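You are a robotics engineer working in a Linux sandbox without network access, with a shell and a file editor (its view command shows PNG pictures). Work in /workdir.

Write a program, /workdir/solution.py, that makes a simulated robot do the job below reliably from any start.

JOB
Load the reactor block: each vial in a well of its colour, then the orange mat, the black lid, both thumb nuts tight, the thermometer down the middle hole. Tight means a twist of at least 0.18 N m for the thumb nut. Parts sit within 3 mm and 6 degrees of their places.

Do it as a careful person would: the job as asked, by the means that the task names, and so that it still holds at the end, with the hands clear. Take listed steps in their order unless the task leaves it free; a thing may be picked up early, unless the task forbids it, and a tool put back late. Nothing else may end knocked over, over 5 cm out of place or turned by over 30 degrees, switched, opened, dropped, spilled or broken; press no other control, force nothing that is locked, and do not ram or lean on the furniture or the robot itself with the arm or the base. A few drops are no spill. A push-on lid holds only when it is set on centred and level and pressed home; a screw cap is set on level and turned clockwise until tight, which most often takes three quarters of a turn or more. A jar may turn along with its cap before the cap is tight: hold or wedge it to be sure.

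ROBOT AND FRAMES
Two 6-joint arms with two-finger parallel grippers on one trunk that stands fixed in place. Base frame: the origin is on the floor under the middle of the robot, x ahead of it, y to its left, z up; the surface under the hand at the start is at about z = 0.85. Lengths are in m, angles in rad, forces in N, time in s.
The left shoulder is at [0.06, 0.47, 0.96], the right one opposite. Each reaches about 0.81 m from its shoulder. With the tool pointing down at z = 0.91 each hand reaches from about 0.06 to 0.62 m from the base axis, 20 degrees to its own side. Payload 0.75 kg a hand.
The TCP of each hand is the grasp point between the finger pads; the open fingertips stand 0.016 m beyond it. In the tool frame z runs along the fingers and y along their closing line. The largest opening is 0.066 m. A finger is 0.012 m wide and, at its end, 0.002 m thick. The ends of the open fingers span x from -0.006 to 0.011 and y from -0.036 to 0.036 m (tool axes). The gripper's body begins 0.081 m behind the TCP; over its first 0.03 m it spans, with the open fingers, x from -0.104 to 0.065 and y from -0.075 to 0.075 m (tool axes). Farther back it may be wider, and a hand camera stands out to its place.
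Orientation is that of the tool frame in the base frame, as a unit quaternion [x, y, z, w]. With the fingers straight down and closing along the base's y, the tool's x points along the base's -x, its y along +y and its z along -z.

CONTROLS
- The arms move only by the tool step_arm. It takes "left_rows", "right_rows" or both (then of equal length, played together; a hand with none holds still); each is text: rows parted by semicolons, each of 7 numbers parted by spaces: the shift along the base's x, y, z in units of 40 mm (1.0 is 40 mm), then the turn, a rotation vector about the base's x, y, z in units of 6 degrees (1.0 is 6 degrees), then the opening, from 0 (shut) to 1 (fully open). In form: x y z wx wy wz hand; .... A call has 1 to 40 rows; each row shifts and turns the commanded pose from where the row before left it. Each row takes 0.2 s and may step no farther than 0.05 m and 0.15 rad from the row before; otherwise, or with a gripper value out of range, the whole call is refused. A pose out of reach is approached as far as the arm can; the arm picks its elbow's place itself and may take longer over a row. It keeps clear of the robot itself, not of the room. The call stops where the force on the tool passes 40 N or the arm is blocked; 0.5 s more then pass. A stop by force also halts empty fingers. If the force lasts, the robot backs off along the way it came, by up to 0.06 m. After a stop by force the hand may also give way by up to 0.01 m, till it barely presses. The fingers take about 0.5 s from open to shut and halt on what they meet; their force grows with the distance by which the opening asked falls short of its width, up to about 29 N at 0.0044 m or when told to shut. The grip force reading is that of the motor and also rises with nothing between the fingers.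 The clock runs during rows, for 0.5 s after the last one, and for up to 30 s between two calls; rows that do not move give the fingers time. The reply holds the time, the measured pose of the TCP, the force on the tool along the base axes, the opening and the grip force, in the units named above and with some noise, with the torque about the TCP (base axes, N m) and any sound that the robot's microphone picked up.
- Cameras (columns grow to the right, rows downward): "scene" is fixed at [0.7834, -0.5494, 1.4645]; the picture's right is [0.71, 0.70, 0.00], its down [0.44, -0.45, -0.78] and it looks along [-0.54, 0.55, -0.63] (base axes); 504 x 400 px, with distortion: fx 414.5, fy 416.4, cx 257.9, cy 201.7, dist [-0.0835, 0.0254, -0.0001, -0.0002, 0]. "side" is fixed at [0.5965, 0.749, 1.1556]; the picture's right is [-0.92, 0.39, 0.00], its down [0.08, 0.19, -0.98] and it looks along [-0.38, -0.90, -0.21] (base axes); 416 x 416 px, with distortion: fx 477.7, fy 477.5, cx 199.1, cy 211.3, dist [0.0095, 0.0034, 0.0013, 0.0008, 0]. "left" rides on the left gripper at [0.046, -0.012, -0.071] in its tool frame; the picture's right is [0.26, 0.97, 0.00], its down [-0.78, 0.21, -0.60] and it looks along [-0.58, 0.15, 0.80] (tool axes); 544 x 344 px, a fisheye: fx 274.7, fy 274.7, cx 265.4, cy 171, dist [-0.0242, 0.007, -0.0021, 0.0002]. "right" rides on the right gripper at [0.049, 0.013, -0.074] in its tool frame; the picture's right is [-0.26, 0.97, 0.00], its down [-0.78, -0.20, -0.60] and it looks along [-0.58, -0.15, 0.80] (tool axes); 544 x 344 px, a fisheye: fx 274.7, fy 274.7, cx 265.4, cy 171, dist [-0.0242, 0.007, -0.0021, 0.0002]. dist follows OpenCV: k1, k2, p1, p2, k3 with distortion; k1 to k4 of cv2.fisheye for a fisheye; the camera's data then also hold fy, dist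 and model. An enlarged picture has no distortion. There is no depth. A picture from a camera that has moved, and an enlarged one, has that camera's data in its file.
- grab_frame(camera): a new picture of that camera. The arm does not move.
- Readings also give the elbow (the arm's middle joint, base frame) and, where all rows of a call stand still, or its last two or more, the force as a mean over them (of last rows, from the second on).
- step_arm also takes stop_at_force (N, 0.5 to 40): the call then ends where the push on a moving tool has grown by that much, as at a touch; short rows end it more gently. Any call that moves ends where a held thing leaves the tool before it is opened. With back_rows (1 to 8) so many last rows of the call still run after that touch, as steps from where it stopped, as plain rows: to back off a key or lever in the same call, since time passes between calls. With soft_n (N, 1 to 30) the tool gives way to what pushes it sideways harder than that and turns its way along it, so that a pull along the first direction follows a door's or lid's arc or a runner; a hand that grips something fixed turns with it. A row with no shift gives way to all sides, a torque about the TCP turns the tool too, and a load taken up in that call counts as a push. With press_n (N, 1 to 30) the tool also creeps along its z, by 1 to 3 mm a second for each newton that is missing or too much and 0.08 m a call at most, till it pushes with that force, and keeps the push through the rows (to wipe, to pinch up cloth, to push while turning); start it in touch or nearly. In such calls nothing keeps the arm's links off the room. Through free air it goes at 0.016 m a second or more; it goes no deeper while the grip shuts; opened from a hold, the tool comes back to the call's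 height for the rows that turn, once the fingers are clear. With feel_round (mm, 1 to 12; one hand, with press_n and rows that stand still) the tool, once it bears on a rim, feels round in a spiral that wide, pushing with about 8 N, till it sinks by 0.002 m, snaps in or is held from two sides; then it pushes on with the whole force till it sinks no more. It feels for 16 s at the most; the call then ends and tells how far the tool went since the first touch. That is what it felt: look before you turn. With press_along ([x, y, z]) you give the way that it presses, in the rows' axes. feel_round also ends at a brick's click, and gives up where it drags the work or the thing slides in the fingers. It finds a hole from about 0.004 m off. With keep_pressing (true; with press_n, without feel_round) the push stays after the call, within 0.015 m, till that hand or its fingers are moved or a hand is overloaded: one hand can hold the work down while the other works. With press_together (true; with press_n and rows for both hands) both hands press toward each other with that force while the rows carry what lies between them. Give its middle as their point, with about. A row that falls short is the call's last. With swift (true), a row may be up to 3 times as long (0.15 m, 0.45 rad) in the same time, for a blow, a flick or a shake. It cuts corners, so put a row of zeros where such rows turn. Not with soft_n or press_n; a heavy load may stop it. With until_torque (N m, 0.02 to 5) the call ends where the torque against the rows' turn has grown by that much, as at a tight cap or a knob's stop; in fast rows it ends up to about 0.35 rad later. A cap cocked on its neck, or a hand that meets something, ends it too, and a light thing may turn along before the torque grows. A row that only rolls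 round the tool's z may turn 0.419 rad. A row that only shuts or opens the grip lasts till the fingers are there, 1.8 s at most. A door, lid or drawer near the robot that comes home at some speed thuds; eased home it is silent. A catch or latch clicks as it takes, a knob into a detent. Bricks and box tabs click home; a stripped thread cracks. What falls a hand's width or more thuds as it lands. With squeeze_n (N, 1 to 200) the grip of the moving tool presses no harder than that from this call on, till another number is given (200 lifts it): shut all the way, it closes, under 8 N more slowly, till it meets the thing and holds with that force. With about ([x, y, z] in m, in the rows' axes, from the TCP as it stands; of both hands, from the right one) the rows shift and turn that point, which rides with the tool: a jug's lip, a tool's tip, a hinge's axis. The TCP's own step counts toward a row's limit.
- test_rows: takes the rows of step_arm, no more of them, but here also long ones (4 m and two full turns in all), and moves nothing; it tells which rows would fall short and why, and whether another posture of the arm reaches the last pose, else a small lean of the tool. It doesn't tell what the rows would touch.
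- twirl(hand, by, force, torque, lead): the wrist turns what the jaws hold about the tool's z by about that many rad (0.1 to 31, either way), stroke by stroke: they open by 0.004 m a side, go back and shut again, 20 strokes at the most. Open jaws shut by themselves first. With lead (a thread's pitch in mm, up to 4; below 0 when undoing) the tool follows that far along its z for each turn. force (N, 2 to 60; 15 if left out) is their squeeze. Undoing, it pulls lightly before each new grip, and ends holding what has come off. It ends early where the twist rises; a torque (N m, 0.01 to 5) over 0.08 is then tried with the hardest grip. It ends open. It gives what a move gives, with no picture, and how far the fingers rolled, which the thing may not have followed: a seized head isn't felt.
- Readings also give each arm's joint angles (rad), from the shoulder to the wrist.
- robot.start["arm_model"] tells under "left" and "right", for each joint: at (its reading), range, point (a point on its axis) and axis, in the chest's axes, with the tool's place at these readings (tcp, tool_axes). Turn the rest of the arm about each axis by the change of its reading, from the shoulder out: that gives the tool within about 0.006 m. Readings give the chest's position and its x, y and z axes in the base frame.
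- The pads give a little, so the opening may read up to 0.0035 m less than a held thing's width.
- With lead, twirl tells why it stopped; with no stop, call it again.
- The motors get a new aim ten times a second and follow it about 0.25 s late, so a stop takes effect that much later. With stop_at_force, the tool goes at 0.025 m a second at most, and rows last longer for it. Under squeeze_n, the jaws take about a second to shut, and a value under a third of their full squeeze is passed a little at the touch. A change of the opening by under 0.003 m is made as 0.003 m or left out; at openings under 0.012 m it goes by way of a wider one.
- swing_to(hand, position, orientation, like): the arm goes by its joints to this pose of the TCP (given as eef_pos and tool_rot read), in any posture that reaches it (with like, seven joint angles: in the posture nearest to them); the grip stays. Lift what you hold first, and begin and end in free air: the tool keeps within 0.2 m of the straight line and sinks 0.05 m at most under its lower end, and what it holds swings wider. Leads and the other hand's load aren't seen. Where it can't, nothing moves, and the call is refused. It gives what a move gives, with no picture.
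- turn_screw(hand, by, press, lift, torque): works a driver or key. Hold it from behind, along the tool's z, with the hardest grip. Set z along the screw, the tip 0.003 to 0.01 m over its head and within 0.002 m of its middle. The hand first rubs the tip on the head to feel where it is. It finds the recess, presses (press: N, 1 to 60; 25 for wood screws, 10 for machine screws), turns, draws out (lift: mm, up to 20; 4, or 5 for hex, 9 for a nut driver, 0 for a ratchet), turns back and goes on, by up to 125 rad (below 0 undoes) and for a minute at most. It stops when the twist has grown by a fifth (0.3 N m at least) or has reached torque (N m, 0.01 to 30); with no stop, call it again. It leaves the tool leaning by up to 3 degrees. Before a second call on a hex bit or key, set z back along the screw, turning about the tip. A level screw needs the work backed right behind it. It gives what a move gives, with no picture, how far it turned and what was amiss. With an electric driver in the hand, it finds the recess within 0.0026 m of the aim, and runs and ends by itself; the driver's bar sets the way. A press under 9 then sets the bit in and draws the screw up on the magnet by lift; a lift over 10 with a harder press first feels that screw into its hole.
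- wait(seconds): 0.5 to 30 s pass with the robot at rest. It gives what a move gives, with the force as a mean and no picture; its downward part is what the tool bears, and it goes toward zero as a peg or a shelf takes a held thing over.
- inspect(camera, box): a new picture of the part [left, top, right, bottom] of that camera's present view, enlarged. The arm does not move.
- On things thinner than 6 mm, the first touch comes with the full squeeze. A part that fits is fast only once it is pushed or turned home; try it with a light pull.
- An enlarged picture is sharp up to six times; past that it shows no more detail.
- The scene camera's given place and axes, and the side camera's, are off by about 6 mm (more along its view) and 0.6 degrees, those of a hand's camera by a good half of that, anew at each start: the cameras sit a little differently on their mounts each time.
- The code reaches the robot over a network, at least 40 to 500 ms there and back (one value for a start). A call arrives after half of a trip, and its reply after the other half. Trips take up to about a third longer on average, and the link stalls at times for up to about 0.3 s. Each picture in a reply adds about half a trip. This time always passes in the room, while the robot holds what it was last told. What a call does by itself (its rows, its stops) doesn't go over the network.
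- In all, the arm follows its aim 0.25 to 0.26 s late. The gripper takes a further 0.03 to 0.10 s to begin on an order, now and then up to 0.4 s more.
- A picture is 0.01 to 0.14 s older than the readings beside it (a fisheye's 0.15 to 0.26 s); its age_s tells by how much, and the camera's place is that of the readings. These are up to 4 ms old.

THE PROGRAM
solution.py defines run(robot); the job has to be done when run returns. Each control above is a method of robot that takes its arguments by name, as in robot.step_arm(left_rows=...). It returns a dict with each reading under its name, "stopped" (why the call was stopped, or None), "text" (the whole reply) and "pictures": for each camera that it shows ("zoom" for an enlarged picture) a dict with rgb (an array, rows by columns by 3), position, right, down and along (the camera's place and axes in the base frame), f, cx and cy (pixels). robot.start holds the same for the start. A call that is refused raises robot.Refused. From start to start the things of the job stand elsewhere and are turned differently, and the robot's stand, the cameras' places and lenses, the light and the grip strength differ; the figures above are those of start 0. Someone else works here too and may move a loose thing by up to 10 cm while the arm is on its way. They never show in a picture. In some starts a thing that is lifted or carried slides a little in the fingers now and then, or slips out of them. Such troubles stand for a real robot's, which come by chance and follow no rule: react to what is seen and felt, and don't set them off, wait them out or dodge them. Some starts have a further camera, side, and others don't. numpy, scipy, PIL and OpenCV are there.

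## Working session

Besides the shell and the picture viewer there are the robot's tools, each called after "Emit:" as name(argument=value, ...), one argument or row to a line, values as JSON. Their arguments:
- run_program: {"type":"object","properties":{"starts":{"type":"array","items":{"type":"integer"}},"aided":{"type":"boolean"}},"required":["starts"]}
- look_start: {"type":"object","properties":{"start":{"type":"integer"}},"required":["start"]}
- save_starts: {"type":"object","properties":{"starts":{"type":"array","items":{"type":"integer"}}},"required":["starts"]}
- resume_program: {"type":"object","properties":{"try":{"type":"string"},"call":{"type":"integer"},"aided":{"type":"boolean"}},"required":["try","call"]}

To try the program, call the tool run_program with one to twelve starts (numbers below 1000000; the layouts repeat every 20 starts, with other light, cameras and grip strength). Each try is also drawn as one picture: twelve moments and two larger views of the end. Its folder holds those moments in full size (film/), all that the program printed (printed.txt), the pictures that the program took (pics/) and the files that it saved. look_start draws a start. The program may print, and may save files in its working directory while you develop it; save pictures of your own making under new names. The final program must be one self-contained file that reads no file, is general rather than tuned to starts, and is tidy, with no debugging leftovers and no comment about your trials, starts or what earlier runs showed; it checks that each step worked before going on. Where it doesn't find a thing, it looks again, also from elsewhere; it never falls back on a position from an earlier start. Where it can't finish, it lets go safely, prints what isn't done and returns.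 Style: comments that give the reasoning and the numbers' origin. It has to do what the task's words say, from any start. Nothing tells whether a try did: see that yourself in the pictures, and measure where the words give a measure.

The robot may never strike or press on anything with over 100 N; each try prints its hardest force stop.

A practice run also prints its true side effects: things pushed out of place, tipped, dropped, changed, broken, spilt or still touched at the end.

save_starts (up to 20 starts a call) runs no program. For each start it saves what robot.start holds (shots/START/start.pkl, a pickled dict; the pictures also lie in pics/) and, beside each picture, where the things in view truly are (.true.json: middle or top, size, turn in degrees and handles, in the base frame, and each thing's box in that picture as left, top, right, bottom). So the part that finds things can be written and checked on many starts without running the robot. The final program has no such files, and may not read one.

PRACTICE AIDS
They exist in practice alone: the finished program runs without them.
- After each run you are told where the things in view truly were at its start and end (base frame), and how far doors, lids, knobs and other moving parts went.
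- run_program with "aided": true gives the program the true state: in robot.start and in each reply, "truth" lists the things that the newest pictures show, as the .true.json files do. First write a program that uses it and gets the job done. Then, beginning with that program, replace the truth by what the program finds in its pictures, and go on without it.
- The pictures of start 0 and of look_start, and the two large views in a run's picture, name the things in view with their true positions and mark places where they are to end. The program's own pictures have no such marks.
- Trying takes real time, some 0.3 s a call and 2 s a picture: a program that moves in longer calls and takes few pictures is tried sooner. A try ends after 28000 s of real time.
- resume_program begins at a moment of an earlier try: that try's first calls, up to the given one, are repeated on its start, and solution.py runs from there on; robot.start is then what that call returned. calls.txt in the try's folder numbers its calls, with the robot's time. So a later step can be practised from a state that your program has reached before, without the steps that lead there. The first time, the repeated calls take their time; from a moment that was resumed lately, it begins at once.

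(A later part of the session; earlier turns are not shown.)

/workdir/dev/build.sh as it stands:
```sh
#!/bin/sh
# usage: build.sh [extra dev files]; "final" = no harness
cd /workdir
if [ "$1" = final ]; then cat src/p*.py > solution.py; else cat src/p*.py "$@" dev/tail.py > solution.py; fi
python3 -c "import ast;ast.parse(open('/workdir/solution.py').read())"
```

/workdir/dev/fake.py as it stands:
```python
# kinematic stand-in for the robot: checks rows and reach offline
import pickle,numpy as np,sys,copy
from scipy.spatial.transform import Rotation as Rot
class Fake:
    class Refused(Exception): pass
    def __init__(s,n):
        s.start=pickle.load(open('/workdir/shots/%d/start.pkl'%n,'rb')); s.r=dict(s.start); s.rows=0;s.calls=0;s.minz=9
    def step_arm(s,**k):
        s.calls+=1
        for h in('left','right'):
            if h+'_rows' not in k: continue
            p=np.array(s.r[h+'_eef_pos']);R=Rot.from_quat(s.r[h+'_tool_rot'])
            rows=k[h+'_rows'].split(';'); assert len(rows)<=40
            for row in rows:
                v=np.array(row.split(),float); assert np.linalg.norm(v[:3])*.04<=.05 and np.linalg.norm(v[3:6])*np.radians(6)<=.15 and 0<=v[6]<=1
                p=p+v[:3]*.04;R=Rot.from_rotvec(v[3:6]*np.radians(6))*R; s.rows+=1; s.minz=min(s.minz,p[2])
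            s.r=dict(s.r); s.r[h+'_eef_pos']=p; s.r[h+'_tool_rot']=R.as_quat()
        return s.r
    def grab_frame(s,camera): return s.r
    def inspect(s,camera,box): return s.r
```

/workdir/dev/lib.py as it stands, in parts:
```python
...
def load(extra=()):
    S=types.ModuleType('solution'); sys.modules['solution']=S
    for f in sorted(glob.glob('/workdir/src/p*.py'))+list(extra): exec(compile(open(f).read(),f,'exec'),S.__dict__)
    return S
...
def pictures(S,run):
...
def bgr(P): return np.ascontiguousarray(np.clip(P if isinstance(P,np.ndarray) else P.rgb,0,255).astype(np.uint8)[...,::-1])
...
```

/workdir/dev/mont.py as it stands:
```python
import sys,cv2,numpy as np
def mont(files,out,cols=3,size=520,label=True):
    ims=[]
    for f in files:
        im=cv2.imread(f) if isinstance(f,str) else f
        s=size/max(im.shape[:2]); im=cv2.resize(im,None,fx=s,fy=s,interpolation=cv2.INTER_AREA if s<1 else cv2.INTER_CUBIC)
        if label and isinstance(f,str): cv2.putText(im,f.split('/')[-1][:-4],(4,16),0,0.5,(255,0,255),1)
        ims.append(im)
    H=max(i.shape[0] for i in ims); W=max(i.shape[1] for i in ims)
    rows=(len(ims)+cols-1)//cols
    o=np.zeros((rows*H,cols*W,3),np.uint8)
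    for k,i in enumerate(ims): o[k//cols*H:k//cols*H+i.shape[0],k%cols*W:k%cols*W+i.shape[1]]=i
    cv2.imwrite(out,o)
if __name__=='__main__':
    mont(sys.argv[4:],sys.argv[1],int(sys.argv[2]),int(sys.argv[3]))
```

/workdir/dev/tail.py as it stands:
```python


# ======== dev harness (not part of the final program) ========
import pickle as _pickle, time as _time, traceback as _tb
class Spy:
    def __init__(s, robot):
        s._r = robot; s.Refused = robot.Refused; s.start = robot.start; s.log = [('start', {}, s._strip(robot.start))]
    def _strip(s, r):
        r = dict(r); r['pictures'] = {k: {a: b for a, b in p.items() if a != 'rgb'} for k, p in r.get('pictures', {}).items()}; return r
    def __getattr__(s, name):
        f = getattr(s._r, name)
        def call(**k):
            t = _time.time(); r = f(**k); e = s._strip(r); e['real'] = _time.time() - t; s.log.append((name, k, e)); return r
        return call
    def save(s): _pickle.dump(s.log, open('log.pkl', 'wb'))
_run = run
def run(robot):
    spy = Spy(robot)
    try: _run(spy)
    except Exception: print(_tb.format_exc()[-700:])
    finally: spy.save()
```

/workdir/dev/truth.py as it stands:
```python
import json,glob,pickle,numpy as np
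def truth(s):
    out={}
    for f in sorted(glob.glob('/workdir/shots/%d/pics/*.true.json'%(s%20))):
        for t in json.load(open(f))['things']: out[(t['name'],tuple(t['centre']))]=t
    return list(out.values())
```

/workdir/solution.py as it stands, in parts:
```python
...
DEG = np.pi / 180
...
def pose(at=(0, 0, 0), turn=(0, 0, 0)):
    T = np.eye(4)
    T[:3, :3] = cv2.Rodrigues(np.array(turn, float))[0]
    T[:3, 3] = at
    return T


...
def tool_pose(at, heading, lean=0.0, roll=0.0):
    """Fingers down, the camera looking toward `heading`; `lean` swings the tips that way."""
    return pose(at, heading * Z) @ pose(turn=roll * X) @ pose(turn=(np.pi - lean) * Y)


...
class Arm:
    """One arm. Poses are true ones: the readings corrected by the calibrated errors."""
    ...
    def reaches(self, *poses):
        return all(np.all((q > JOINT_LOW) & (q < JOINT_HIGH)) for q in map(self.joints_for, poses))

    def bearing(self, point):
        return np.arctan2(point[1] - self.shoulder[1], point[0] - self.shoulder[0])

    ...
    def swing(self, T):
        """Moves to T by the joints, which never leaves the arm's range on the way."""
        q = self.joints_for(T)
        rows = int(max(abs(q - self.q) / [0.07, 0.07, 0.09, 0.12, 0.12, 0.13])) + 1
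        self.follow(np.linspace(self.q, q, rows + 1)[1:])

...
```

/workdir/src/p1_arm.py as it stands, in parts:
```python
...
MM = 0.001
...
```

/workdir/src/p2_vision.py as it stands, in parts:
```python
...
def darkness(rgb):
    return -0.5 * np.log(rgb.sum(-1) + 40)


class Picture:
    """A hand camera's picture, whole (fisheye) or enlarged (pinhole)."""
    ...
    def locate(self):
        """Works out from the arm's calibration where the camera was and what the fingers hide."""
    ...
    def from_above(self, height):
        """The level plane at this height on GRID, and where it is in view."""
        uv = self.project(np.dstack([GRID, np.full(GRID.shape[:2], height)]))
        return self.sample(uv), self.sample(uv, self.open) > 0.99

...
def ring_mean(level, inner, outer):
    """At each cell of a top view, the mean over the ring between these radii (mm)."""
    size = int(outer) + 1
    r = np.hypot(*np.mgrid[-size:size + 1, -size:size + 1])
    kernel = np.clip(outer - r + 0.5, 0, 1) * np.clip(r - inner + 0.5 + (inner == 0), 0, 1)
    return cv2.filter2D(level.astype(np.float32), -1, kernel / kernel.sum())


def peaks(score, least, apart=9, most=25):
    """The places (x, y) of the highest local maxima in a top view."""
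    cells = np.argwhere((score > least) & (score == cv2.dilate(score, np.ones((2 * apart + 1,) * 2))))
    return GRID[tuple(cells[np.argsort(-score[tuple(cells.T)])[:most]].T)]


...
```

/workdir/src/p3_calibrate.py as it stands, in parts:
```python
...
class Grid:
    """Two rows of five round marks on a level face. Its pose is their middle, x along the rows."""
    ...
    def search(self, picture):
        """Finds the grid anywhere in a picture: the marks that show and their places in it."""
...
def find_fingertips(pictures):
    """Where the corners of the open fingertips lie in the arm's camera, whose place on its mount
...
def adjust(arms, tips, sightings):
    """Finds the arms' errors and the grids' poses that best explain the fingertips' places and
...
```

```bash
cd /workdir && cat > dev/b4.py <<'E'
from lib import *
S=load(); MM=.001; ims=[]
arms,P=pictures(S,'008_start13'); P=[p for p in P if p.lens is not None]; A=list(arms.values())
tips=[S.find_fingertips([p for p in P if p.arm is a]) for a in A]
B=S.Grid(.03,.03,.885,.01255,S.vividness,.0094)
for how in(B.search,B.search,B.trace,B.trace,B.trace):
    sg=[(p,B,*r) for p in P if (r:=how(p))]; m=S.adjust(A,tips,sg)
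    for p in P: p.locate()
for p in P:
    rgb,seen=p.from_above(.868); l=S.darkness(rgb); sc=(S.ring_mean(l,0,7.5)-S.ring_mean(l,9,11))*(S.ring_mean(seen,0,11)>.99)
    k=S.peaks(sc,.14); k=k[(k[:,1]>.08)&(k[:,1]<.2)&(k[:,0]<.5)&(k[:,0]>.27)]
    if len(k)>=7: print(p.arm.side,p.i,np.round(k[np.lexsort((k[:,0],k[:,1]>.13))]*1000).astype(int).tolist()); ims.append(bgr(rgb[80:340,500:700]))
mont(ims,'/workdir/v/a.png',4,520)
E
python3 dev/b4.py
```

```text
right 0 [[307, 88], [341, 88], [347, 113], [390, 113], [306, 155], [347, 155], [390, 155], [432, 155]]
left 0 [[348, 112], [390, 113], [432, 113], [474, 113], [305, 155], [347, 155], [390, 155], [432, 155], [474, 155]]
right 9 [[341, 83], [348, 112], [390, 113], [432, 113], [474, 114], [390, 155], [432, 156]]
right 17 [[389, 113], [432, 113], [474, 113], [347, 155], [389, 155], [432, 155], [476, 155]]
left 32 [[298, 87], [350, 111], [393, 111], [435, 111], [478, 111], [308, 153], [350, 153], [393, 153], [435, 154], [479, 156]]
left 42 [[347, 113], [389, 113], [432, 113], [305, 155], [347, 155], [389, 155], [432, 155]]
```

View /workdir/v/a.png

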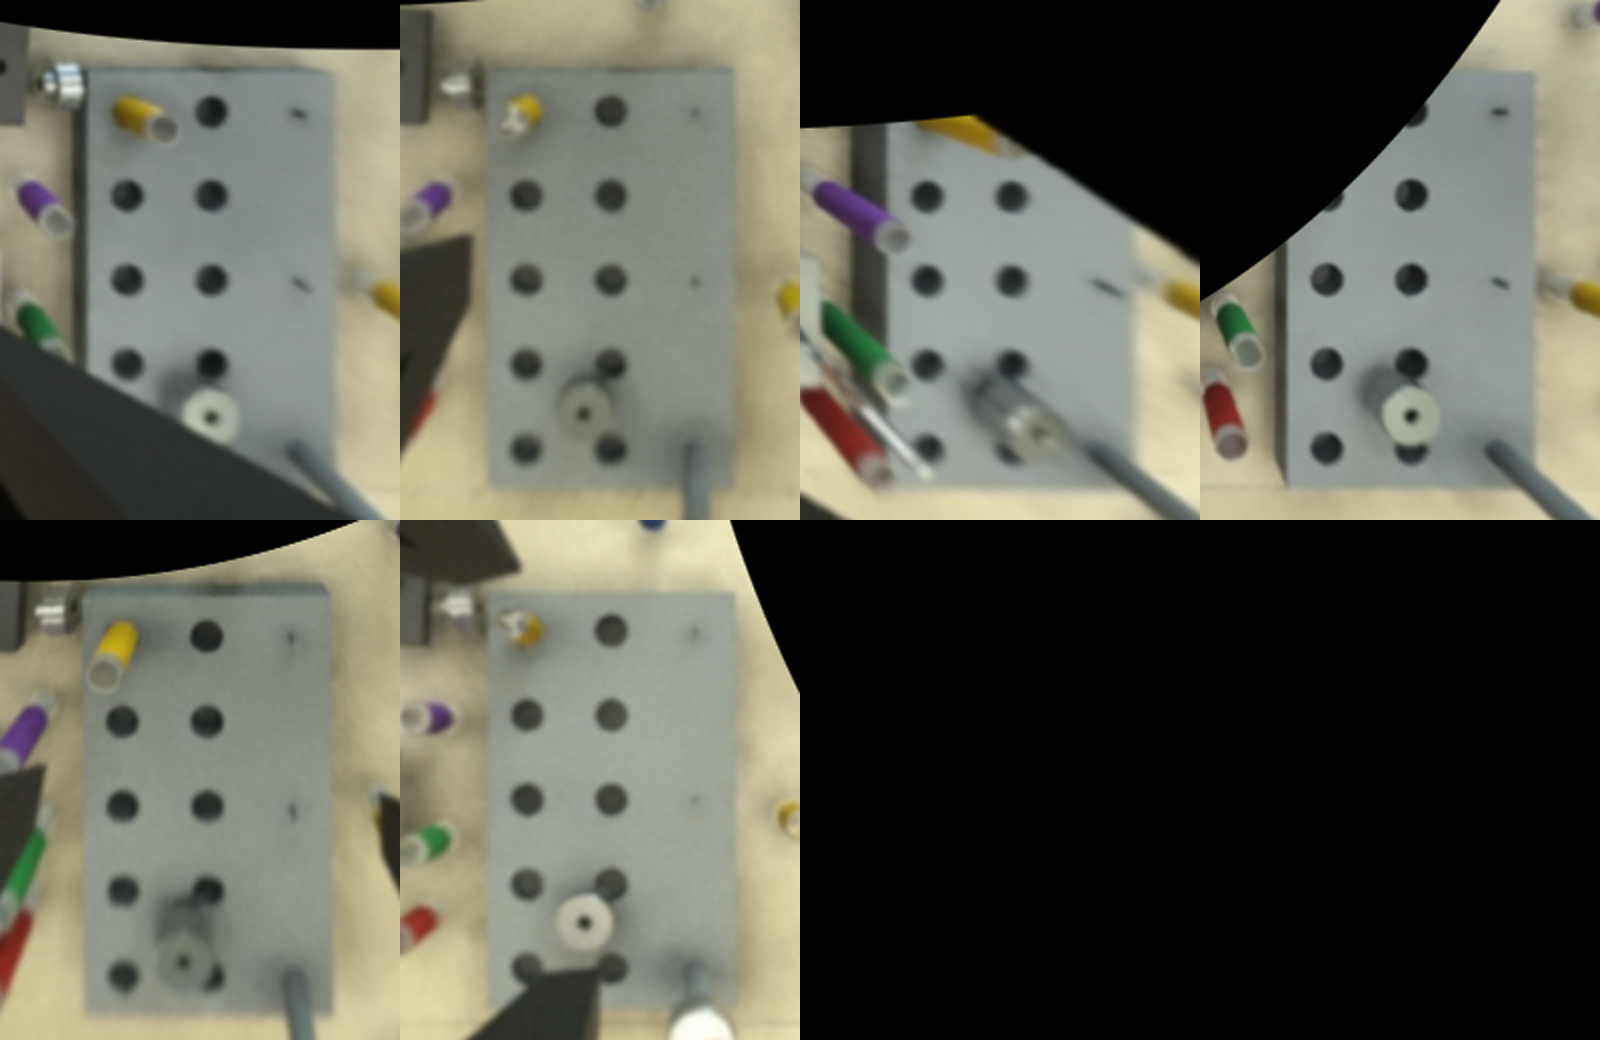

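```bash
cd /workdir && cat >> src/p3_calibrate.py <<'E'


def calibrate(arms, grids, pictures):
    """Calibrates both arms from whole pictures taken with open fingers. True if they all agree."""
    tips = [find_fingertips([p for p in pictures if p.arm is arm]) for arm in arms]
    for method in (Grid.search, Grid.search, Grid.trace, Grid.trace):
        sightings = [(p, g, *found) for p in pictures for g in grids if (found := method(g, p))]
        if any(g.pose is None for g in grids):
            return False
        misses = adjust(arms, tips, sightings)
        for picture in pictures:
            picture.locate()
    good = [(p.arm, g) for (p, g, _, _), miss in zip(sightings, misses) if miss < 0.8]
    print("cal", [[good.count((a, g)) for g in grids] for a in arms], np.round(np.sort(misses)[-3:], 2), round(np.median(misses), 2))  # DEV
    return all(sum(a is arm for a, _ in good) >= 6 for arm in arms) and len(good) > 0.85 * len(sightings)


# Views for the survey, as the right arm takes them (the left one mirrors them): at the grid on
# its own side or the other one, a shift from there, heading, lean, roll (degrees) and distance.
# They turn every joint widely, and between them they cover the bench.
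SURVEY = [(0, (0, 0), 10, -15, 0, 0.32), (0, (0, 0), -40, 0, -15, 0.23), (0, (0, 0), 0, 10, 20, 0.21),
          (0, (0, 0), 60, 0, 0, 0.24), (0, (0, 0), 110, -10, -10, 0.26), (0, (0, 0), 40, 30, 0, 0.24),
          (0, (-0.1, 0.14), 20, -20, 0, 0.26), (0, (0.1, 0.14), 10, -5, 0, 0.27),
          (1, (0, 0), 15, 0, 20, 0.3), (1, (0, 0), 75, 5, 0, 0.3)]
TRAVEL = 1.0  # a TCP height at which the fingers and their load clear everything on the bench


def view_pose(arm, point, heading, lean, roll, distance):
    """A tool pose that shows the point just over the fingertips (20 degrees off the tool's axis).
    If that is out of reach, the view comes more and more from the arm's own side."""
    for give in np.linspace(0, 1, 11):
        T = tool_pose((0, 0, 0), heading + give * (arm.bearing(point) - heading),
                      lean + give * (35 * DEG - lean), roll * (1 - give))
        sight = arm.mount[:3, 3] + (distance + 0.15 * give) * np.array([-np.sin(20 * DEG), 0, np.cos(20 * DEG)])
        T[:3, 3] = point - T[:3, :3] @ sight
        T[2, 3] = max(T[2, 3], TRAVEL)
        if arm.reaches(T):
            return T
    return None
E
cat > dev/e5.py <<'E'
def run(robot):
    arms=[Arm(robot,'right'),Arm(robot,'left')]
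    grids=[Grid(.03,.03,.885,.01255,vividness,.0094),Grid(.042,.042,.868,.008,darkness,0)]
    def park(a): a.swing(tool_pose([0.22,0.52*np.sign(a.shoulder[1]),1.08],0))
    P=[]
    for k,a in enumerate(arms):
        park(arms[1-k]); s=1-2*k
        for other,shift,head,lean,roll,d in SURVEY:
            j=(k+other)%2; g=grids[j]
            pt=(g.pose[:3,3] if g.pose is not None else np.array([.42,.13*(2*j-1),g.height]))+[*shift,0]
            T=view_pose(a,pt,s*head*DEG,lean*DEG,s*roll*DEG,d)
            if T is None: print('none',k,head); continue
            a.swing(T); P.append(Picture(a,robot.grab_frame(camera=a.side)['pictures'][a.side]))
            for g in grids:
                if g.pose is None: g.search(P[-1])
    t=_time.process_time(); print(calibrate(arms,grids,P),round(_time.process_time()-t))
E
dev/build.sh dev/e5.py; cd /tmp; python3 - <<'E'
import sys; sys.path[:0]=['/workdir','/workdir/dev']
import solution as S, numpy as np
from fake import Fake
from truth import truth
for n in (12,17,18):
  f=Fake(n); T={t['name']:np.array(t['centre']) for t in truth(n)}; G=[T['reactor block'],T['thermometer']-[.084,.063,.036]]
  for k,h in enumerate(('right','left')):
    a=S.Arm(f,h); s=1-2*k; o=[]
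    for other,shift,head,lean,roll,d in S.SURVEY:
        P=S.view_pose(a,G[(k+other)%2]+[*shift,0],s*head*S.DEG,lean*S.DEG,s*roll*S.DEG,d); o.append(None if P is None else np.round(P[:3,3],2).tolist())
    print(n,h,o)
E
```

```text
12 right [[0.39, -0.26, 1.15], [0.43, -0.19, 1.03], [0.39, -0.28, 1.0], [0.43, -0.27, 1.04], [0.42, -0.25, 1.06], [0.36, -0.31, 1.01], [0.32, -0.11, 1.09], [0.44, -0.14, 1.11], [0.4, -0.06, 1.06], [0.41, -0.07, 1.09]]
12 left [[0.34, 0.09, 1.14], [0.32, 0.03, 1.05], [0.39, 0.09, 1.0], [0.42, 0.08, 1.03], [0.43, 0.08, 1.07], [0.36, 0.11, 1.0], [0.36, 0.18, 1.04], [0.49, 0.2, 1.06], [0.32, -0.03, 1.13], [0.34, -0.01, 1.12]]
17 right [[0.33, -0.09, 1.17], [0.3, -0.04, 1.08], [0.4, -0.06, 1.0], [0.42, -0.07, 1.06], [0.42, -0.1, 1.11], [0.37, -0.09, 1.0], [0.25, -0.0, 1.12], [0.4, -0.02, 1.11], [0.33, 0.03, 1.11], [0.37, 0.0, 1.1]]
17 left [[0.39, 0.21, 1.13], [0.43, 0.15, 1.01], [0.39, 0.24, 1.0], [0.43, 0.22, 1.02], [0.42, 0.2, 1.04], [0.36, 0.26, 1.0], [0.36, 0.33, 1.04], [0.51, 0.34, 1.05], [0.41, 0.08, 1.08], [0.41, 0.1, 1.11]]
18 right [[0.4, -0.16, 1.16], [0.4, -0.08, 1.07], [0.45, -0.16, 1.0], [0.47, -0.16, 1.05], [0.48, -0.16, 1.09], [0.42, -0.19, 1.0], [0.32, -0.04, 1.12], [0.44, -0.08, 1.11], [0.4, -0.04, 1.1], [0.42, -0.07, 1.1]]
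18 left [[0.39, 0.14, 1.14], [0.37, 0.07, 1.05], [0.44, 0.14, 1.0], [0.47, 0.13, 1.03], [0.47, 0.13, 1.07], [0.41, 0.16, 1.0], [0.41, 0.23, 1.04], [0.53, 0.25, 1.07], [0.37, 0.04, 1.13], [0.41, 0.06, 1.13]]
```

Emit:
run_program(
  starts=[21,44,65,86,109,131,152,173,194,217,238,259],
)

```text
start 21: the program ran to its end; ended at 75 s after 42 calls; force stops 0; side effects: none; picture: runs/009_start21/film.png
truly, at the start (base frame, m): reactor block middle [0.387, -0.066, 0.891], turned -88.0 degrees; red vial middle [0.324, 0.029, 0.872], turned 47.0 degrees; yellow vial middle [0.274, 0.035, 0.872], turned 23.0 degrees; green vial middle [0.468, 0.296, 0.872], turned 66.0 degrees; blue vial middle [0.469, 0.155, 0.876], turned -90.0 degrees; purple vial middle [0.337, 0.334, 0.872], turned 57.0 degrees; blue vial middle [0.463, 0.041, 0.872], turned -115.0 degrees; purple vial middle [0.427, 0.113, 0.876], turned -90.0 degrees; red vial middle [0.26, 0.19, 0.872], turned 1.0 degrees; yellow vial middle [0.244, 0.281, 0.872], turned -153.0 degrees; green vial middle [0.414, 0.302, 0.872], turned 179.0 degrees; seal mat middle [0.488, -0.109, 0.862], turned -90.0 degrees; reactor lid middle [0.289, -0.111, 0.865], turned -100.0 degrees; thermometer middle [0.469, 0.197, 0.904], turned -90.0 degrees; thumb nut middle [0.248, 0.15, 0.858], turned -91.0 degrees; thumb nut middle [0.366, 0.074, 0.858], turned -92.0 degrees
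truly, at the end (base frame, m): reactor block middle [0.387, -0.066, 0.891], turned -88.0 degrees; red vial middle [0.324, 0.029, 0.872], turned 47.0 degrees; yellow vial middle [0.274, 0.035, 0.872], turned 23.0 degrees; green vial middle [0.468, 0.296, 0.872], turned 66.0 degrees; blue vial middle [0.469, 0.155, 0.876], turned -90.0 degrees; purple vial middle [0.337, 0.334, 0.872], turned 57.0 degrees; blue vial middle [0.463, 0.041, 0.872], turned -115.0 degrees; purple vial middle [0.427, 0.113, 0.876], turned -90.0 degrees; red vial middle [0.26, 0.19, 0.872], turned 1.0 degrees; yellow vial middle [0.244, 0.281, 0.872], turned -153.0 degrees; green vial middle [0.414, 0.302, 0.872], turned 179.0 degrees; seal mat middle [0.488, -0.109, 0.862], turned -90.0 degrees; reactor lid middle [0.289, -0.111, 0.865], turned -100.0 degrees; thermometer middle [0.469, 0.197, 0.904], turned -90.0 degrees; thumb nut middle [0.248, 0.15, 0.858], turned -91.0 degrees; thumb nut middle [0.366, 0.074, 0.858], turned -92.0 degrees
cal [[8, 4], [4, 8]] [0.74 0.76 2.27] 0.3
True 12

start 44: the program ran to its end; ended at 76 s after 42 calls; force stops 0; side effects: none; picture: runs/009_start44/film.png
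truly, at the start (base frame, m): reactor block middle [0.453, -0.207, 0.891], turned -89.0 degrees; red vial middle [0.412, -0.047, 0.872], turned -109.0 degrees; yellow vial middle [0.374, 0.196, 0.872], turned 13.0 degrees; green vial middle [0.497, 0.151, 0.872], turned -88.0 degrees; blue vial middle [0.294, 0.12, 0.872], turned 134.0 degrees; purple vial middle [0.343, -0.074, 0.872], turned 32.0 degrees; blue vial middle [0.502, 0.187, 0.872], turned 76.0 degrees; purple vial middle [0.294, 0.194, 0.872], turned -145.0 degrees; red vial middle [0.465, 0.175, 0.872], turned -101.0 degrees; yellow vial middle [0.381, 0.154, 0.872], turned 60.0 degrees; green vial middle [0.311, 0.069, 0.872], turned -52.0 degrees; seal mat middle [0.539, -0.164, 0.862], turned -88.0 degrees; reactor lid middle [0.327, -0.245, 0.865], turned -84.0 degrees; thermometer middle [0.519, 0.097, 0.904], turned -90.0 degrees; thumb nut middle [0.531, -0.062, 0.873], turned -107.0 degrees; thumb nut middle [0.366, 0.102, 0.876], turned 70.0 degrees
truly, at the end (base frame, m): reactor block middle [0.453, -0.207, 0.891], turned -89.0 degrees; red vial middle [0.412, -0.047, 0.872], turned -109.0 degrees; yellow vial middle [0.374, 0.196, 0.872], turned 13.0 degrees; green vial middle [0.497, 0.151, 0.872], turned -88.0 degrees; blue vial middle [0.294, 0.12, 0.872], turned 134.0 degrees; purple vial middle [0.343, -0.074, 0.872], turned 32.0 degrees; blue vial middle [0.502, 0.187, 0.872], turned 76.0 degrees; purple vial middle [0.294, 0.194, 0.872], turned -145.0 degrees; red vial middle [0.465, 0.175, 0.872], turned -101.0 degrees; yellow vial middle [0.381, 0.154, 0.872], turned 60.0 degrees; green vial middle [0.311, 0.069, 0.872], turned -52.0 degrees; seal mat middle [0.539,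 -0.164, 0.862], turned -88.0 degrees; reactor lid middle [0.327, -0.245, 0.865], turned -84.0 degrees; thermometer middle [0.519, 0.097, 0.904], turned -90.0 degrees; thumb nut middle [0.531, -0.062, 0.873], turned -107.0 degrees; thumb nut middle [0.366, 0.102, 0.876], turned 70.0 degrees
cal [[9, 6], [4, 8]] [0.36 0.41 0.45] 0.27
True 12

start 65: the program ran to its end; ended at 79 s after 42 calls; force stops 0; side effects: none; picture: runs/009_start65/film.png
truly, at the start (base frame, m): reactor block middle [0.413, -0.2, 0.891], turned -90.0 degrees; red vial middle [0.527, 0.153, 0.872], turned 46.0 degrees; yellow vial middle [0.293, -0.019, 0.872], turned -162.0 degrees; green vial middle [0.531, 0.233, 0.872], turned -79.0 degrees; blue vial middle [0.482, 0.186, 0.872], turned -76.0 degrees; purple vial middle [0.299, 0.104, 0.872], turned -117.0 degrees; blue vial middle [0.44, 0.251, 0.872], turned -99.0 degrees; purple vial middle [0.292, 0.028, 0.872], turned -161.0 degrees; red vial middle [0.519, 0.013, 0.876], turned 177.0 degrees; yellow vial middle [0.531, -0.029, 0.872], turned -172.0 degrees; green vial middle [0.447, 0.182, 0.872], turned 100.0 degrees; seal mat middle [0.491, -0.196, 0.862], turned -90.0 degrees; reactor lid middle [0.322, -0.152, 0.865], turned -92.0 degrees; thermometer middle [0.519, 0.097, 0.904], turned -90.0 degrees; thumb nut middle [0.434, 0.156, 0.858], turned -158.0 degrees; thumb nut middle [0.283, -0.067, 0.858], turned 66.0 degrees
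truly, at the end (base frame, m): reactor block middle [0.413, -0.2, 0.891], turned -90.0 degrees; red vial middle [0.527, 0.153, 0.872], turned 46.0 degrees; yellow vial middle [0.293, -0.019, 0.872], turned -162.0 degrees; green vial middle [0.531, 0.233, 0.872], turned -79.0 degrees; blue vial middle [0.482, 0.186, 0.872], turned -76.0 degrees; purple vial middle [0.299, 0.104, 0.872], turned -117.0 degrees; blue vial middle [0.44, 0.251, 0.872], turned -99.0 degrees; purple vial middle [0.292, 0.028, 0.872], turned -161.0 degrees; red vial middle [0.519, 0.013, 0.876], turned 177.0 degrees; yellow vial middle [0.531, -0.029, 0.872], turned -172.0 degrees; green vial middle [0.447, 0.182, 0.872], turned 100.0 degrees; seal mat middle [0.491, -0.196, 0.862], turned -90.0 degrees; reactor lid middle [0.322, -0.152, 0.865], turned -92.0 degrees; thermometer middle [0.519, 0.097, 0.904], turned -90.0 degrees; thumb nut middle [0.434, 0.156, 0.858], turned -158.0 degrees; thumb nut middle [0.283, -0.067, 0.858], turned 66.0 degrees
cal [[9, 6], [2, 3]] [1.02 1.08 3.16] 0.3
False 13

start 86: the program ran to its end; ended at 76 s after 42 calls; force stops 0; side effects: none; picture: runs/009_start86/film.png
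truly, at the start (base frame, m): reactor block middle [0.366, -0.036, 0.891], turned -87.0 degrees; red vial middle [0.465, 0.091, 0.872], turned -174.0 degrees; yellow vial middle [0.297, 0.31, 0.872], turned -36.0 degrees; green vial middle [0.388, 0.109, 0.872], turned 31.0 degrees; blue vial middle [0.342, 0.113, 0.872], turned -160.0 degrees; purple vial middle [0.423, 0.12, 0.872], turned 77.0 degrees; blue vial middle [0.463, 0.301, 0.872], turned 2.0 degrees; purple vial middle [0.247, 0.297, 0.872], turned 72.0 degrees; red vial middle [0.253, 0.167, 0.872], turned 50.0 degrees; yellow vial middle [0.249, 0.213, 0.872], turned 82.0 degrees; green vial middle [0.408, 0.323, 0.872], turned 31.0 degrees; seal mat middle [0.486, -0.043, 0.862], turned -74.0 degrees; reactor lid middle [0.26, -0.017, 0.865], turned -91.0 degrees; thermometer middle [0.469, 0.247, 0.904], turned -90.0 degrees; thumb nut middle [0.264, 0.117, 0.858], turned 21.0 degrees; thumb nut middle [0.352, 0.312, 0.858], turned 144.0 degrees
truly, at the end (base frame, m): reactor block middle [0.366, -0.036, 0.891], turned -87.0 degrees; red vial middle [0.465, 0.091, 0.872], turned -174.0 degrees; yellow vial middle [0.297, 0.31, 0.872], turned -36.0 degrees; green vial middle [0.388, 0.109, 0.872], turned 31.0 degrees; blue vial middle [0.342, 0.113, 0.872], turned -160.0 degrees; purple vial middle [0.423, 0.12, 0.872], turned 77.0 degrees; blue vial middle [0.463, 0.301, 0.872], turned 2.0 degrees; purple vial middle [0.247, 0.297, 0.872], turned 72.0 degrees; red vial middle [0.253, 0.167, 0.872], turned 50.0 degrees; yellow vial middle [0.249, 0.213, 0.872], turned 82.0 degrees; green vial middle [0.408, 0.323, 0.872], turned 31.0 degrees; seal mat middle [0.486, -0.043, 0.862], turned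 -74.0 degrees; reactor lid middle [0.26, -0.017, 0.865], turned -91.0 degrees; thermometer middle [0.469, 0.247, 0.904], turned -90.0 degrees; thumb nut middle [0.264, 0.117, 0.858], turned 21.0 degrees; thumb nut middle [0.352, 0.312, 0.858], turned 144.0 degrees
cal [[7, 7], [5, 8]] [0.61 0.63 1.63] 0.3
True 13

start 109: the program ran to its end; ended at 82 s after 42 calls; force stops 0; side effects: none; picture: runs/009_start109/film.png
truly, at the start (base frame, m): reactor block middle [0.443, -0.175, 0.891], turned -88.0 degrees; red vial middle [0.286, 0.149, 0.872], turned 74.0 degrees; yellow vial middle [0.456, 0.211, 0.872], turned 35.0 degrees; green vial middle [0.47, 0.148, 0.872], turned 91.0 degrees; blue vial middle [0.307, 0.013, 0.872], turned -42.0 degrees; purple vial middle [0.409, 0.215, 0.872], turned -94.0 degrees; blue vial middle [0.287, -0.033, 0.872], turned 41.0 degrees; purple vial middle [0.476, -0.037, 0.872], turned 81.0 degrees; red vial middle [0.518, 0.143, 0.872], turned -102.0 degrees; yellow vial middle [0.3, 0.1, 0.872], turned 42.0 degrees; green vial middle [0.414, 0.141, 0.872], turned 144.0 degrees; seal mat middle [0.528, -0.204, 0.862], turned -87.0 degrees; reactor lid middle [0.341, -0.17, 0.865], turned -97.0 degrees; thermometer middle [0.519, 0.097, 0.904], turned -90.0 degrees; thumb nut middle [0.383, -0.032, 0.858], turned -3.0 degrees; thumb nut middle [0.343, 0.164, 0.858], turned -127.0 degrees
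truly, at the end (base frame, m): reactor block middle [0.443, -0.175, 0.891], turned -88.0 degrees; red vial middle [0.286, 0.149, 0.872], turned 74.0 degrees; yellow vial middle [0.456, 0.211, 0.872], turned 35.0 degrees; green vial middle [0.47, 0.148, 0.872], turned 91.0 degrees; blue vial middle [0.307, 0.013, 0.872], turned -42.0 degrees; purple vial middle [0.409, 0.215, 0.872], turned -94.0 degrees; blue vial middle [0.287, -0.033, 0.872], turned 41.0 degrees; purple vial middle [0.476, -0.037, 0.872], turned 81.0 degrees; red vial middle [0.518, 0.143, 0.872], turned -102.0 degrees; yellow vial middle [0.3, 0.1, 0.872], turned 42.0 degrees; green vial middle [0.414, 0.141, 0.872], turned 144.0 degrees; seal mat middle [0.528, -0.204, 0.862], turned -87.0 degrees; reactor lid middle [0.341, -0.17, 0.865], turned -97.0 degrees; thermometer middle [0.519, 0.097, 0.904], turned -90.0 degrees; thumb nut middle [0.383, -0.032, 0.858], turned -3.0 degrees; thumb nut middle [0.343, 0.164, 0.858], turned -127.0 degrees
cal [[9, 7], [7, 8]] [0.35 0.41 0.44] 0.2
True 12

start 131: the program ran to its end; ended at 76 s after 42 calls; force stops 0; side effects: none; picture: runs/009_start131/film.png
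truly, at the start (base frame, m): reactor block middle [0.388, -0.235, 0.891], turned -94.0 degrees; red vial middle [0.376, 0.156, 0.872], turned -175.0 degrees; yellow vial middle [0.317, -0.092, 0.872], turned 31.0 degrees; green vial middle [0.418, 0.134, 0.872], turned 32.0 degrees; blue vial middle [0.255, -0.072, 0.872], turned -101.0 degrees; purple vial middle [0.277, 0.128, 0.872], turned 60.0 degrees; blue vial middle [0.468, 0.132, 0.872], turned -60.0 degrees; purple vial middle [0.241, 0.05, 0.872], turned -150.0 degrees; red vial middle [0.317, 0.162, 0.872], turned 27.0 degrees; yellow vial middle [0.319, 0.115, 0.872], turned 23.0 degrees; green vial middle [0.382, 0.122, 0.872], turned -27.0 degrees; seal mat middle [0.498, -0.254, 0.862], turned -95.0 degrees; reactor lid middle [0.287, -0.317, 0.865], turned -79.0 degrees; thermometer middle [0.469, 0.047, 0.904], turned -90.0 degrees; thumb nut middle [0.341, 0.021, 0.876], turned -146.0 degrees; thumb nut middle [0.255, -0.009, 0.858], turned -78.0 degrees
truly, at the end (base frame, m): reactor block middle [0.388, -0.235, 0.891], turned -94.0 degrees; red vial middle [0.376, 0.156, 0.872], turned -175.0 degrees; yellow vial middle [0.317, -0.092, 0.872], turned 31.0 degrees; green vial middle [0.418, 0.134, 0.872], turned 32.0 degrees; blue vial middle [0.255, -0.072, 0.872], turned -101.0 degrees; purple vial middle [0.277, 0.128, 0.872], turned 60.0 degrees; blue vial middle [0.468, 0.132, 0.872], turned -60.0 degrees; purple vial middle [0.241, 0.05, 0.872], turned -150.0 degrees; red vial middle [0.317, 0.162, 0.872], turned 27.0 degrees; yellow vial middle [0.319, 0.115, 0.872], turned 23.0 degrees; green vial middle [0.382, 0.122, 0.872], turned -27.0 degrees; seal mat middle [0.498, -0.254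, 0.862], turned -95.0 degrees; reactor lid middle [0.287, -0.317, 0.865], turned -79.0 degrees; thermometer middle [0.469, 0.047, 0.904], turned -90.0 degrees; thumb nut middle [0.341, 0.021, 0.876], turned -146.0 degrees; thumb nut middle [0.255, -0.009, 0.858], turned -78.0 degrees
cal [[9, 6], [5, 2]] [0.54 0.55 0.6 ] 0.29
True 12

start 152: the program ran to its end; ended at 77 s after 42 calls; force stops 0; side effects: none; picture: runs/009_start152/film.png
truly, at the start (base frame, m): reactor block middle [0.435, -0.231, 0.891], turned 103.0 degrees; red vial middle [0.435, 0.013, 0.876], turned -90.0 degrees; yellow vial middle [0.34, 0.141, 0.872], turned 173.0 degrees; green vial middle [0.296, 0.067, 0.872], turned 15.0 degrees; blue vial middle [0.489, -0.033, 0.872], turned 80.0 degrees; purple vial middle [0.529, 0.133, 0.872], turned -97.0 degrees; blue vial middle [0.514, 0.186, 0.872], turned -131.0 degrees; purple vial middle [0.321, 0.197, 0.872], turned -109.0 degrees; red vial middle [0.351, -0.051, 0.872], turned -158.0 degrees; yellow vial middle [0.425, 0.222, 0.872], turned 16.0 degrees; green vial middle [0.384, 0.187, 0.872], turned 63.0 degrees; seal mat middle [0.555, -0.221, 0.862], turned -88.0 degrees; reactor lid middle [0.329, -0.204, 0.865], turned -85.0 degrees; thermometer middle [0.519, 0.097, 0.904], turned -90.0 degrees; thumb nut middle [0.291, 0.01, 0.858], turned 91.0 degrees; thumb nut middle [0.529, 0.012, 0.876], turned 23.0 degrees
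truly, at the end (base frame, m): reactor block middle [0.435, -0.231, 0.891], turned 103.0 degrees; red vial middle [0.435, 0.013, 0.876], turned -90.0 degrees; yellow vial middle [0.34, 0.141, 0.872], turned 173.0 degrees; green vial middle [0.296, 0.067, 0.872], turned 15.0 degrees; blue vial middle [0.489, -0.033, 0.872], turned 80.0 degrees; purple vial middle [0.529, 0.133, 0.872], turned -97.0 degrees; blue vial middle [0.514, 0.186, 0.872], turned -131.0 degrees; purple vial middle [0.321, 0.197, 0.872], turned -109.0 degrees; red vial middle [0.351, -0.051, 0.872], turned -158.0 degrees; yellow vial middle [0.425, 0.222, 0.872], turned 16.0 degrees; green vial middle [0.384, 0.187, 0.872], turned 63.0 degrees; seal mat middle [0.555, -0.221, 0.862], turned -88.0 degrees; reactor lid middle [0.329, -0.204, 0.865], turned -85.0 degrees; thermometer middle [0.519, 0.097, 0.904], turned -90.0 degrees; thumb nut middle [0.291, 0.01, 0.858], turned 91.0 degrees; thumb nut middle [0.529, 0.012, 0.876], turned 23.0 degrees
cal [[9, 0], [0, 3]] [0.54 0.64 1.15] 0.15
False 14

start 173: the program ran to its end; ended at 77 s after 42 calls; force stops 0; side effects: none; picture: runs/009_start173/film.png
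truly, at the start (base frame, m): reactor block middle [0.39, -0.06, 0.891], turned -90.0 degrees; red vial middle [0.459, 0.285, 0.872], turned -13.0 degrees; yellow vial middle [0.394, 0.245, 0.872], turned 113.0 degrees; green vial middle [0.384, 0.282, 0.872], turned -26.0 degrees; blue vial middle [0.325, 0.287, 0.872], turned 104.0 degrees; purple vial middle [0.345, 0.067, 0.872], turned 94.0 degrees; blue vial middle [0.242, 0.175, 0.872], turned -46.0 degrees; purple vial middle [0.25, 0.258, 0.872], turned -130.0 degrees; red vial middle [0.446, 0.059, 0.872], turned 76.0 degrees; yellow vial middle [0.301, 0.113, 0.876], turned -90.0 degrees; green vial middle [0.406, 0.066, 0.872], turned -19.0 degrees; seal mat middle [0.47, -0.107, 0.862], turned -88.0 degrees; reactor lid middle [0.274, -0.041, 0.865], turned -93.0 degrees; thermometer middle [0.469, 0.197, 0.904], turned -90.0 degrees; thumb nut middle [0.288, 0.079, 0.862], turned -178.0 degrees; thumb nut middle [0.441, 0.144, 0.876], turned -39.0 degrees
truly, at the end (base frame, m): reactor block middle [0.39, -0.06, 0.891], turned -90.0 degrees; red vial middle [0.459, 0.285, 0.872], turned -13.0 degrees; yellow vial middle [0.394, 0.245, 0.872], turned 113.0 degrees; green vial middle [0.384, 0.282, 0.872], turned -26.0 degrees; blue vial middle [0.325, 0.287, 0.872], turned 104.0 degrees; purple vial middle [0.345, 0.067, 0.872], turned 94.0 degrees; blue vial middle [0.242, 0.175, 0.872], turned -46.0 degrees; purple vial middle [0.25, 0.258, 0.872], turned -130.0 degrees; red vial middle [0.446, 0.059, 0.872], turned 76.0 degrees; yellow vial middle [0.301, 0.113, 0.876], turned -90.0 degrees; green vial middle [0.406, 0.066, 0.872], turned -19.0 degrees; seal mat middle [0.47, -0.107, 0.862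], turned -88.0 degrees; reactor lid middle [0.274, -0.041, 0.865], turned -93.0 degrees; thermometer middle [0.469, 0.197, 0.904], turned -90.0 degrees; thumb nut middle [0.288, 0.079, 0.862], turned -178.0 degrees; thumb nut middle [0.441, 0.144, 0.876], turned -39.0 degrees
cal [[10, 4], [5, 8]] [0.4  0.42 0.49] 0.22
True 12

start 194: the program ran to its end; ended at 73 s after 42 calls; force stops 0; side effects: none; picture: runs/009_start194/film.png
truly, at the start (base frame, m): reactor block middle [0.438, -0.212, 0.891], turned -85.0 degrees; red vial middle [0.462, 0.078, 0.873], turned 158.0 degrees; yellow vial middle [0.325, 0.156, 0.872], turned 164.0 degrees; green vial middle [0.44, 0.12, 0.872], turned -121.0 degrees; blue vial middle [0.292, -0.02, 0.872], turned -146.0 degrees; purple vial middle [0.404, 0.096, 0.872], turned 90.0 degrees; blue vial middle [0.47, -0.08, 0.872], turned 125.0 degrees; purple vial middle [0.393, -0.079, 0.872], turned -115.0 degrees; red vial middle [0.488, 0.159, 0.872], turned -176.0 degrees; yellow vial middle [0.289, 0.022, 0.872], turned 62.0 degrees; green vial middle [0.511, 0.097, 0.872], turned -48.0 degrees; seal mat middle [0.531, -0.211, 0.862], turned -91.0 degrees; reactor lid middle [0.323, -0.211, 0.865], turned -95.0 degrees; thermometer middle [0.519, 0.047, 0.904], turned -90.0 degrees; thumb nut middle [0.338, 0.004, 0.876], turned 23.0 degrees; thumb nut middle [0.318, -0.065, 0.858], turned 30.0 degrees
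truly, at the end (base frame, m): reactor block middle [0.438, -0.212, 0.891], turned -85.0 degrees; red vial middle [0.462, 0.078, 0.873], turned 158.0 degrees; yellow vial middle [0.325, 0.156, 0.872], turned 164.0 degrees; green vial middle [0.44, 0.12, 0.872], turned -121.0 degrees; blue vial middle [0.292, -0.02, 0.872], turned -146.0 degrees; purple vial middle [0.404, 0.096, 0.872], turned 90.0 degrees; blue vial middle [0.47, -0.08, 0.872], turned 125.0 degrees; purple vial middle [0.393, -0.079, 0.872], turned -115.0 degrees; red vial middle [0.488, 0.159, 0.872], turned -176.0 degrees; yellow vial middle [0.289, 0.022, 0.872], turned 62.0 degrees; green vial middle [0.511, 0.097, 0.872], turned -48.0 degrees; seal mat middle [0.531, -0.211, 0.862], turned -91.0 degrees; reactor lid middle [0.323, -0.211, 0.865], turned -95.0 degrees; thermometer middle [0.519, 0.047, 0.904], turned -90.0 degrees; thumb nut middle [0.338, 0.004, 0.876], turned 23.0 degrees; thumb nut middle [0.318, -0.065, 0.858], turned 30.0 degrees
cal [[8, 10], [4, 9]] [0.69 0.96 0.98] 0.26
True 12

start 217: the program ran to its end; ended at 67 s after 42 calls; force stops 0; side effects: none; picture: runs/009_start217/film.png
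truly, at the start (base frame, m): reactor block middle [0.44, -0.01, 0.891], turned -90.0 degrees; red vial middle [0.35, 0.092, 0.872], turned 90.0 degrees; yellow vial middle [0.4, 0.375, 0.872], turned 58.0 degrees; green vial middle [0.52, 0.364, 0.872], turned -84.0 degrees; blue vial middle [0.438, 0.323, 0.872], turned -134.0 degrees; purple vial middle [0.387, 0.324, 0.872], turned -115.0 degrees; blue vial middle [0.393, 0.163, 0.876], turned -90.0 degrees; purple vial middle [0.469, 0.286, 0.872], turned -32.0 degrees; red vial middle [0.451, 0.121, 0.872], turned -61.0 degrees; yellow vial middle [0.299, 0.165, 0.872], turned -53.0 degrees; green vial middle [0.31, 0.096, 0.872], turned -145.0 degrees; seal mat middle [0.544, 0.001, 0.862], turned -91.0 degrees; reactor lid middle [0.331, -0.05, 0.865], turned -88.0 degrees; thermometer middle [0.519, 0.247, 0.904], turned -90.0 degrees; thumb nut middle [0.483, 0.094, 0.858], turned -44.0 degrees; thumb nut middle [0.35, 0.145, 0.876], turned 30.0 degrees
truly, at the end (base frame, m): reactor block middle [0.44, -0.01, 0.891], turned -90.0 degrees; red vial middle [0.35, 0.092, 0.872], turned 90.0 degrees; yellow vial middle [0.4, 0.375, 0.872], turned 58.0 degrees; green vial middle [0.52, 0.364, 0.872], turned -84.0 degrees; blue vial middle [0.438, 0.323, 0.872], turned -134.0 degrees; purple vial middle [0.387, 0.324, 0.872], turned -115.0 degrees; blue vial middle [0.393, 0.163, 0.876], turned -90.0 degrees; purple vial middle [0.469, 0.286, 0.872], turned -32.0 degrees; red vial middle [0.451, 0.121, 0.872], turned -61.0 degrees; yellow vial middle [0.299, 0.165, 0.872], turned -53.0 degrees; green vial middle [0.31, 0.096, 0.872], turned -145.0 degrees; seal mat middle [0.544, 0.001, 0.862], turned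 -91.0 degrees; reactor lid middle [0.331, -0.05, 0.865], turned -88.0 degrees; thermometer middle [0.519, 0.247, 0.904], turned -90.0 degrees; thumb nut middle [0.483, 0.094, 0.858], turned -44.0 degrees; thumb nut middle [0.35, 0.145, 0.876], turned 30.0 degrees
cal [[8, 6], [9, 5]] [0.49 0.54 0.99] 0.25
True 13

start 238: the program ran to its end; ended at 70 s after 42 calls; force stops 0; side effects: none; picture: runs/009_start238/film.png
truly, at the start (base frame, m): reactor block middle [0.49, -0.11, 0.891], turned -90.0 degrees; red vial middle [0.46, 0.203, 0.872], turned -71.0 degrees; yellow vial middle [0.568, 0.192, 0.872], turned -96.0 degrees; green vial middle [0.422, 0.218, 0.872], turned 92.0 degrees; blue vial middle [0.425, 0.024, 0.872], turned -48.0 degrees; purple vial middle [0.347, 0.118, 0.872], turned -8.0 degrees; blue vial middle [0.508, 0.025, 0.872], turned 127.0 degrees; purple vial middle [0.41, 0.251, 0.872], turned -8.0 degrees; red vial middle [0.433, -0.016, 0.872], turned -157.0 degrees; yellow vial middle [0.355, 0.154, 0.872], turned 167.0 degrees; green vial middle [0.373, 0.215, 0.872], turned -45.0 degrees; seal mat middle [0.6, -0.185, 0.862], turned -101.0 degrees; reactor lid middle [0.38, -0.164, 0.865], turned -86.0 degrees; thermometer middle [0.569, 0.147, 0.904], turned -90.0 degrees; thumb nut middle [0.56, 0.011, 0.858], turned 46.0 degrees; thumb nut middle [0.361, 0.015, 0.858], turned -113.0 degrees
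truly, at the end (base frame, m): reactor block middle [0.49, -0.11, 0.891], turned -90.0 degrees; red vial middle [0.46, 0.203, 0.872], turned -71.0 degrees; yellow vial middle [0.568, 0.192, 0.872], turned -96.0 degrees; green vial middle [0.422, 0.218, 0.872], turned 92.0 degrees; blue vial middle [0.425, 0.024, 0.872], turned -48.0 degrees; purple vial middle [0.347, 0.118, 0.872], turned -8.0 degrees; blue vial middle [0.508, 0.025, 0.872], turned 127.0 degrees; purple vial middle [0.41, 0.251, 0.872], turned -8.0 degrees; red vial middle [0.433, -0.016, 0.872], turned -157.0 degrees; yellow vial middle [0.355, 0.154, 0.872], turned 167.0 degrees; green vial middle [0.373, 0.215, 0.872], turned -45.0 degrees; seal mat middle [0.6, -0.185, 0.862], turned -101.0 degrees; reactor lid middle [0.38, -0.164, 0.865], turned -86.0 degrees; thermometer middle [0.569, 0.147, 0.904], turned -90.0 degrees; thumb nut middle [0.56, 0.011, 0.858], turned 46.0 degrees; thumb nut middle [0.361, 0.015, 0.858], turned -113.0 degrees
cal [[8, 6], [5, 8]] [0.75 1.   1.46] 0.34
True 13

start 259: the program ran to its end; ended at 74 s after 42 calls; force stops 0; side effects: none; picture: runs/009_start259/film.png
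truly, at the start (base frame, m): reactor block middle [0.373, -0.138, 0.891], turned -98.0 degrees; red vial middle [0.307, 0.243, 0.872], turned -76.0 degrees; yellow vial middle [0.244, 0.025, 0.872], turned 108.0 degrees; green vial middle [0.469, 0.063, 0.876], turned -90.0 degrees; blue vial middle [0.46, -0.004, 0.872], turned -97.0 degrees; purple vial middle [0.33, 0.204, 0.857], turned -14.0 degrees; blue vial middle [0.4, 0.024, 0.872], turned -18.0 degrees; purple vial middle [0.312, 0.007, 0.872], turned -163.0 degrees; red vial middle [0.328, 0.294, 0.872], turned -171.0 degrees; yellow vial middle [0.251, 0.162, 0.872], turned -17.0 degrees; green vial middle [0.243, 0.115, 0.872], turned -156.0 degrees; seal mat middle [0.48, -0.136, 0.862], turned -94.0 degrees; reactor lid middle [0.269, -0.134, 0.865], turned -95.0 degrees; thermometer middle [0.469, 0.147, 0.904], turned -90.0 degrees; thumb nut middle [0.422, 0.208, 0.858], turned 115.0 degrees; thumb nut middle [0.473, 0.215, 0.858], turned -54.0 degrees
truly, at the end (base frame, m): reactor block middle [0.373, -0.138, 0.891], turned -98.0 degrees; red vial middle [0.307, 0.243, 0.872], turned -76.0 degrees; yellow vial middle [0.244, 0.025, 0.872], turned 108.0 degrees; green vial middle [0.469, 0.063, 0.876], turned -90.0 degrees; blue vial middle [0.46, -0.004, 0.872], turned -97.0 degrees; purple vial middle [0.33, 0.204, 0.857], turned -14.0 degrees; blue vial middle [0.4, 0.024, 0.872], turned -18.0 degrees; purple vial middle [0.312, 0.007, 0.872], turned -163.0 degrees; red vial middle [0.328, 0.294, 0.872], turned -171.0 degrees; yellow vial middle [0.251, 0.162, 0.872], turned -17.0 degrees; green vial middle [0.243, 0.115, 0.872], turned -156.0 degrees; seal mat middle [0.48, -0.136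, 0.862], turned -94.0 degrees; reactor lid middle [0.269, -0.134, 0.865], turned -95.0 degrees; thermometer middle [0.469, 0.147, 0.904], turned -90.0 degrees; thumb nut middle [0.422, 0.208, 0.858], turned 115.0 degrees; thumb nut middle [0.473, 0.215, 0.858], turned -54.0 degrees
cal [[8, 6], [5, 8]] [0.52 0.55 0.61] 0.24
True 12
```

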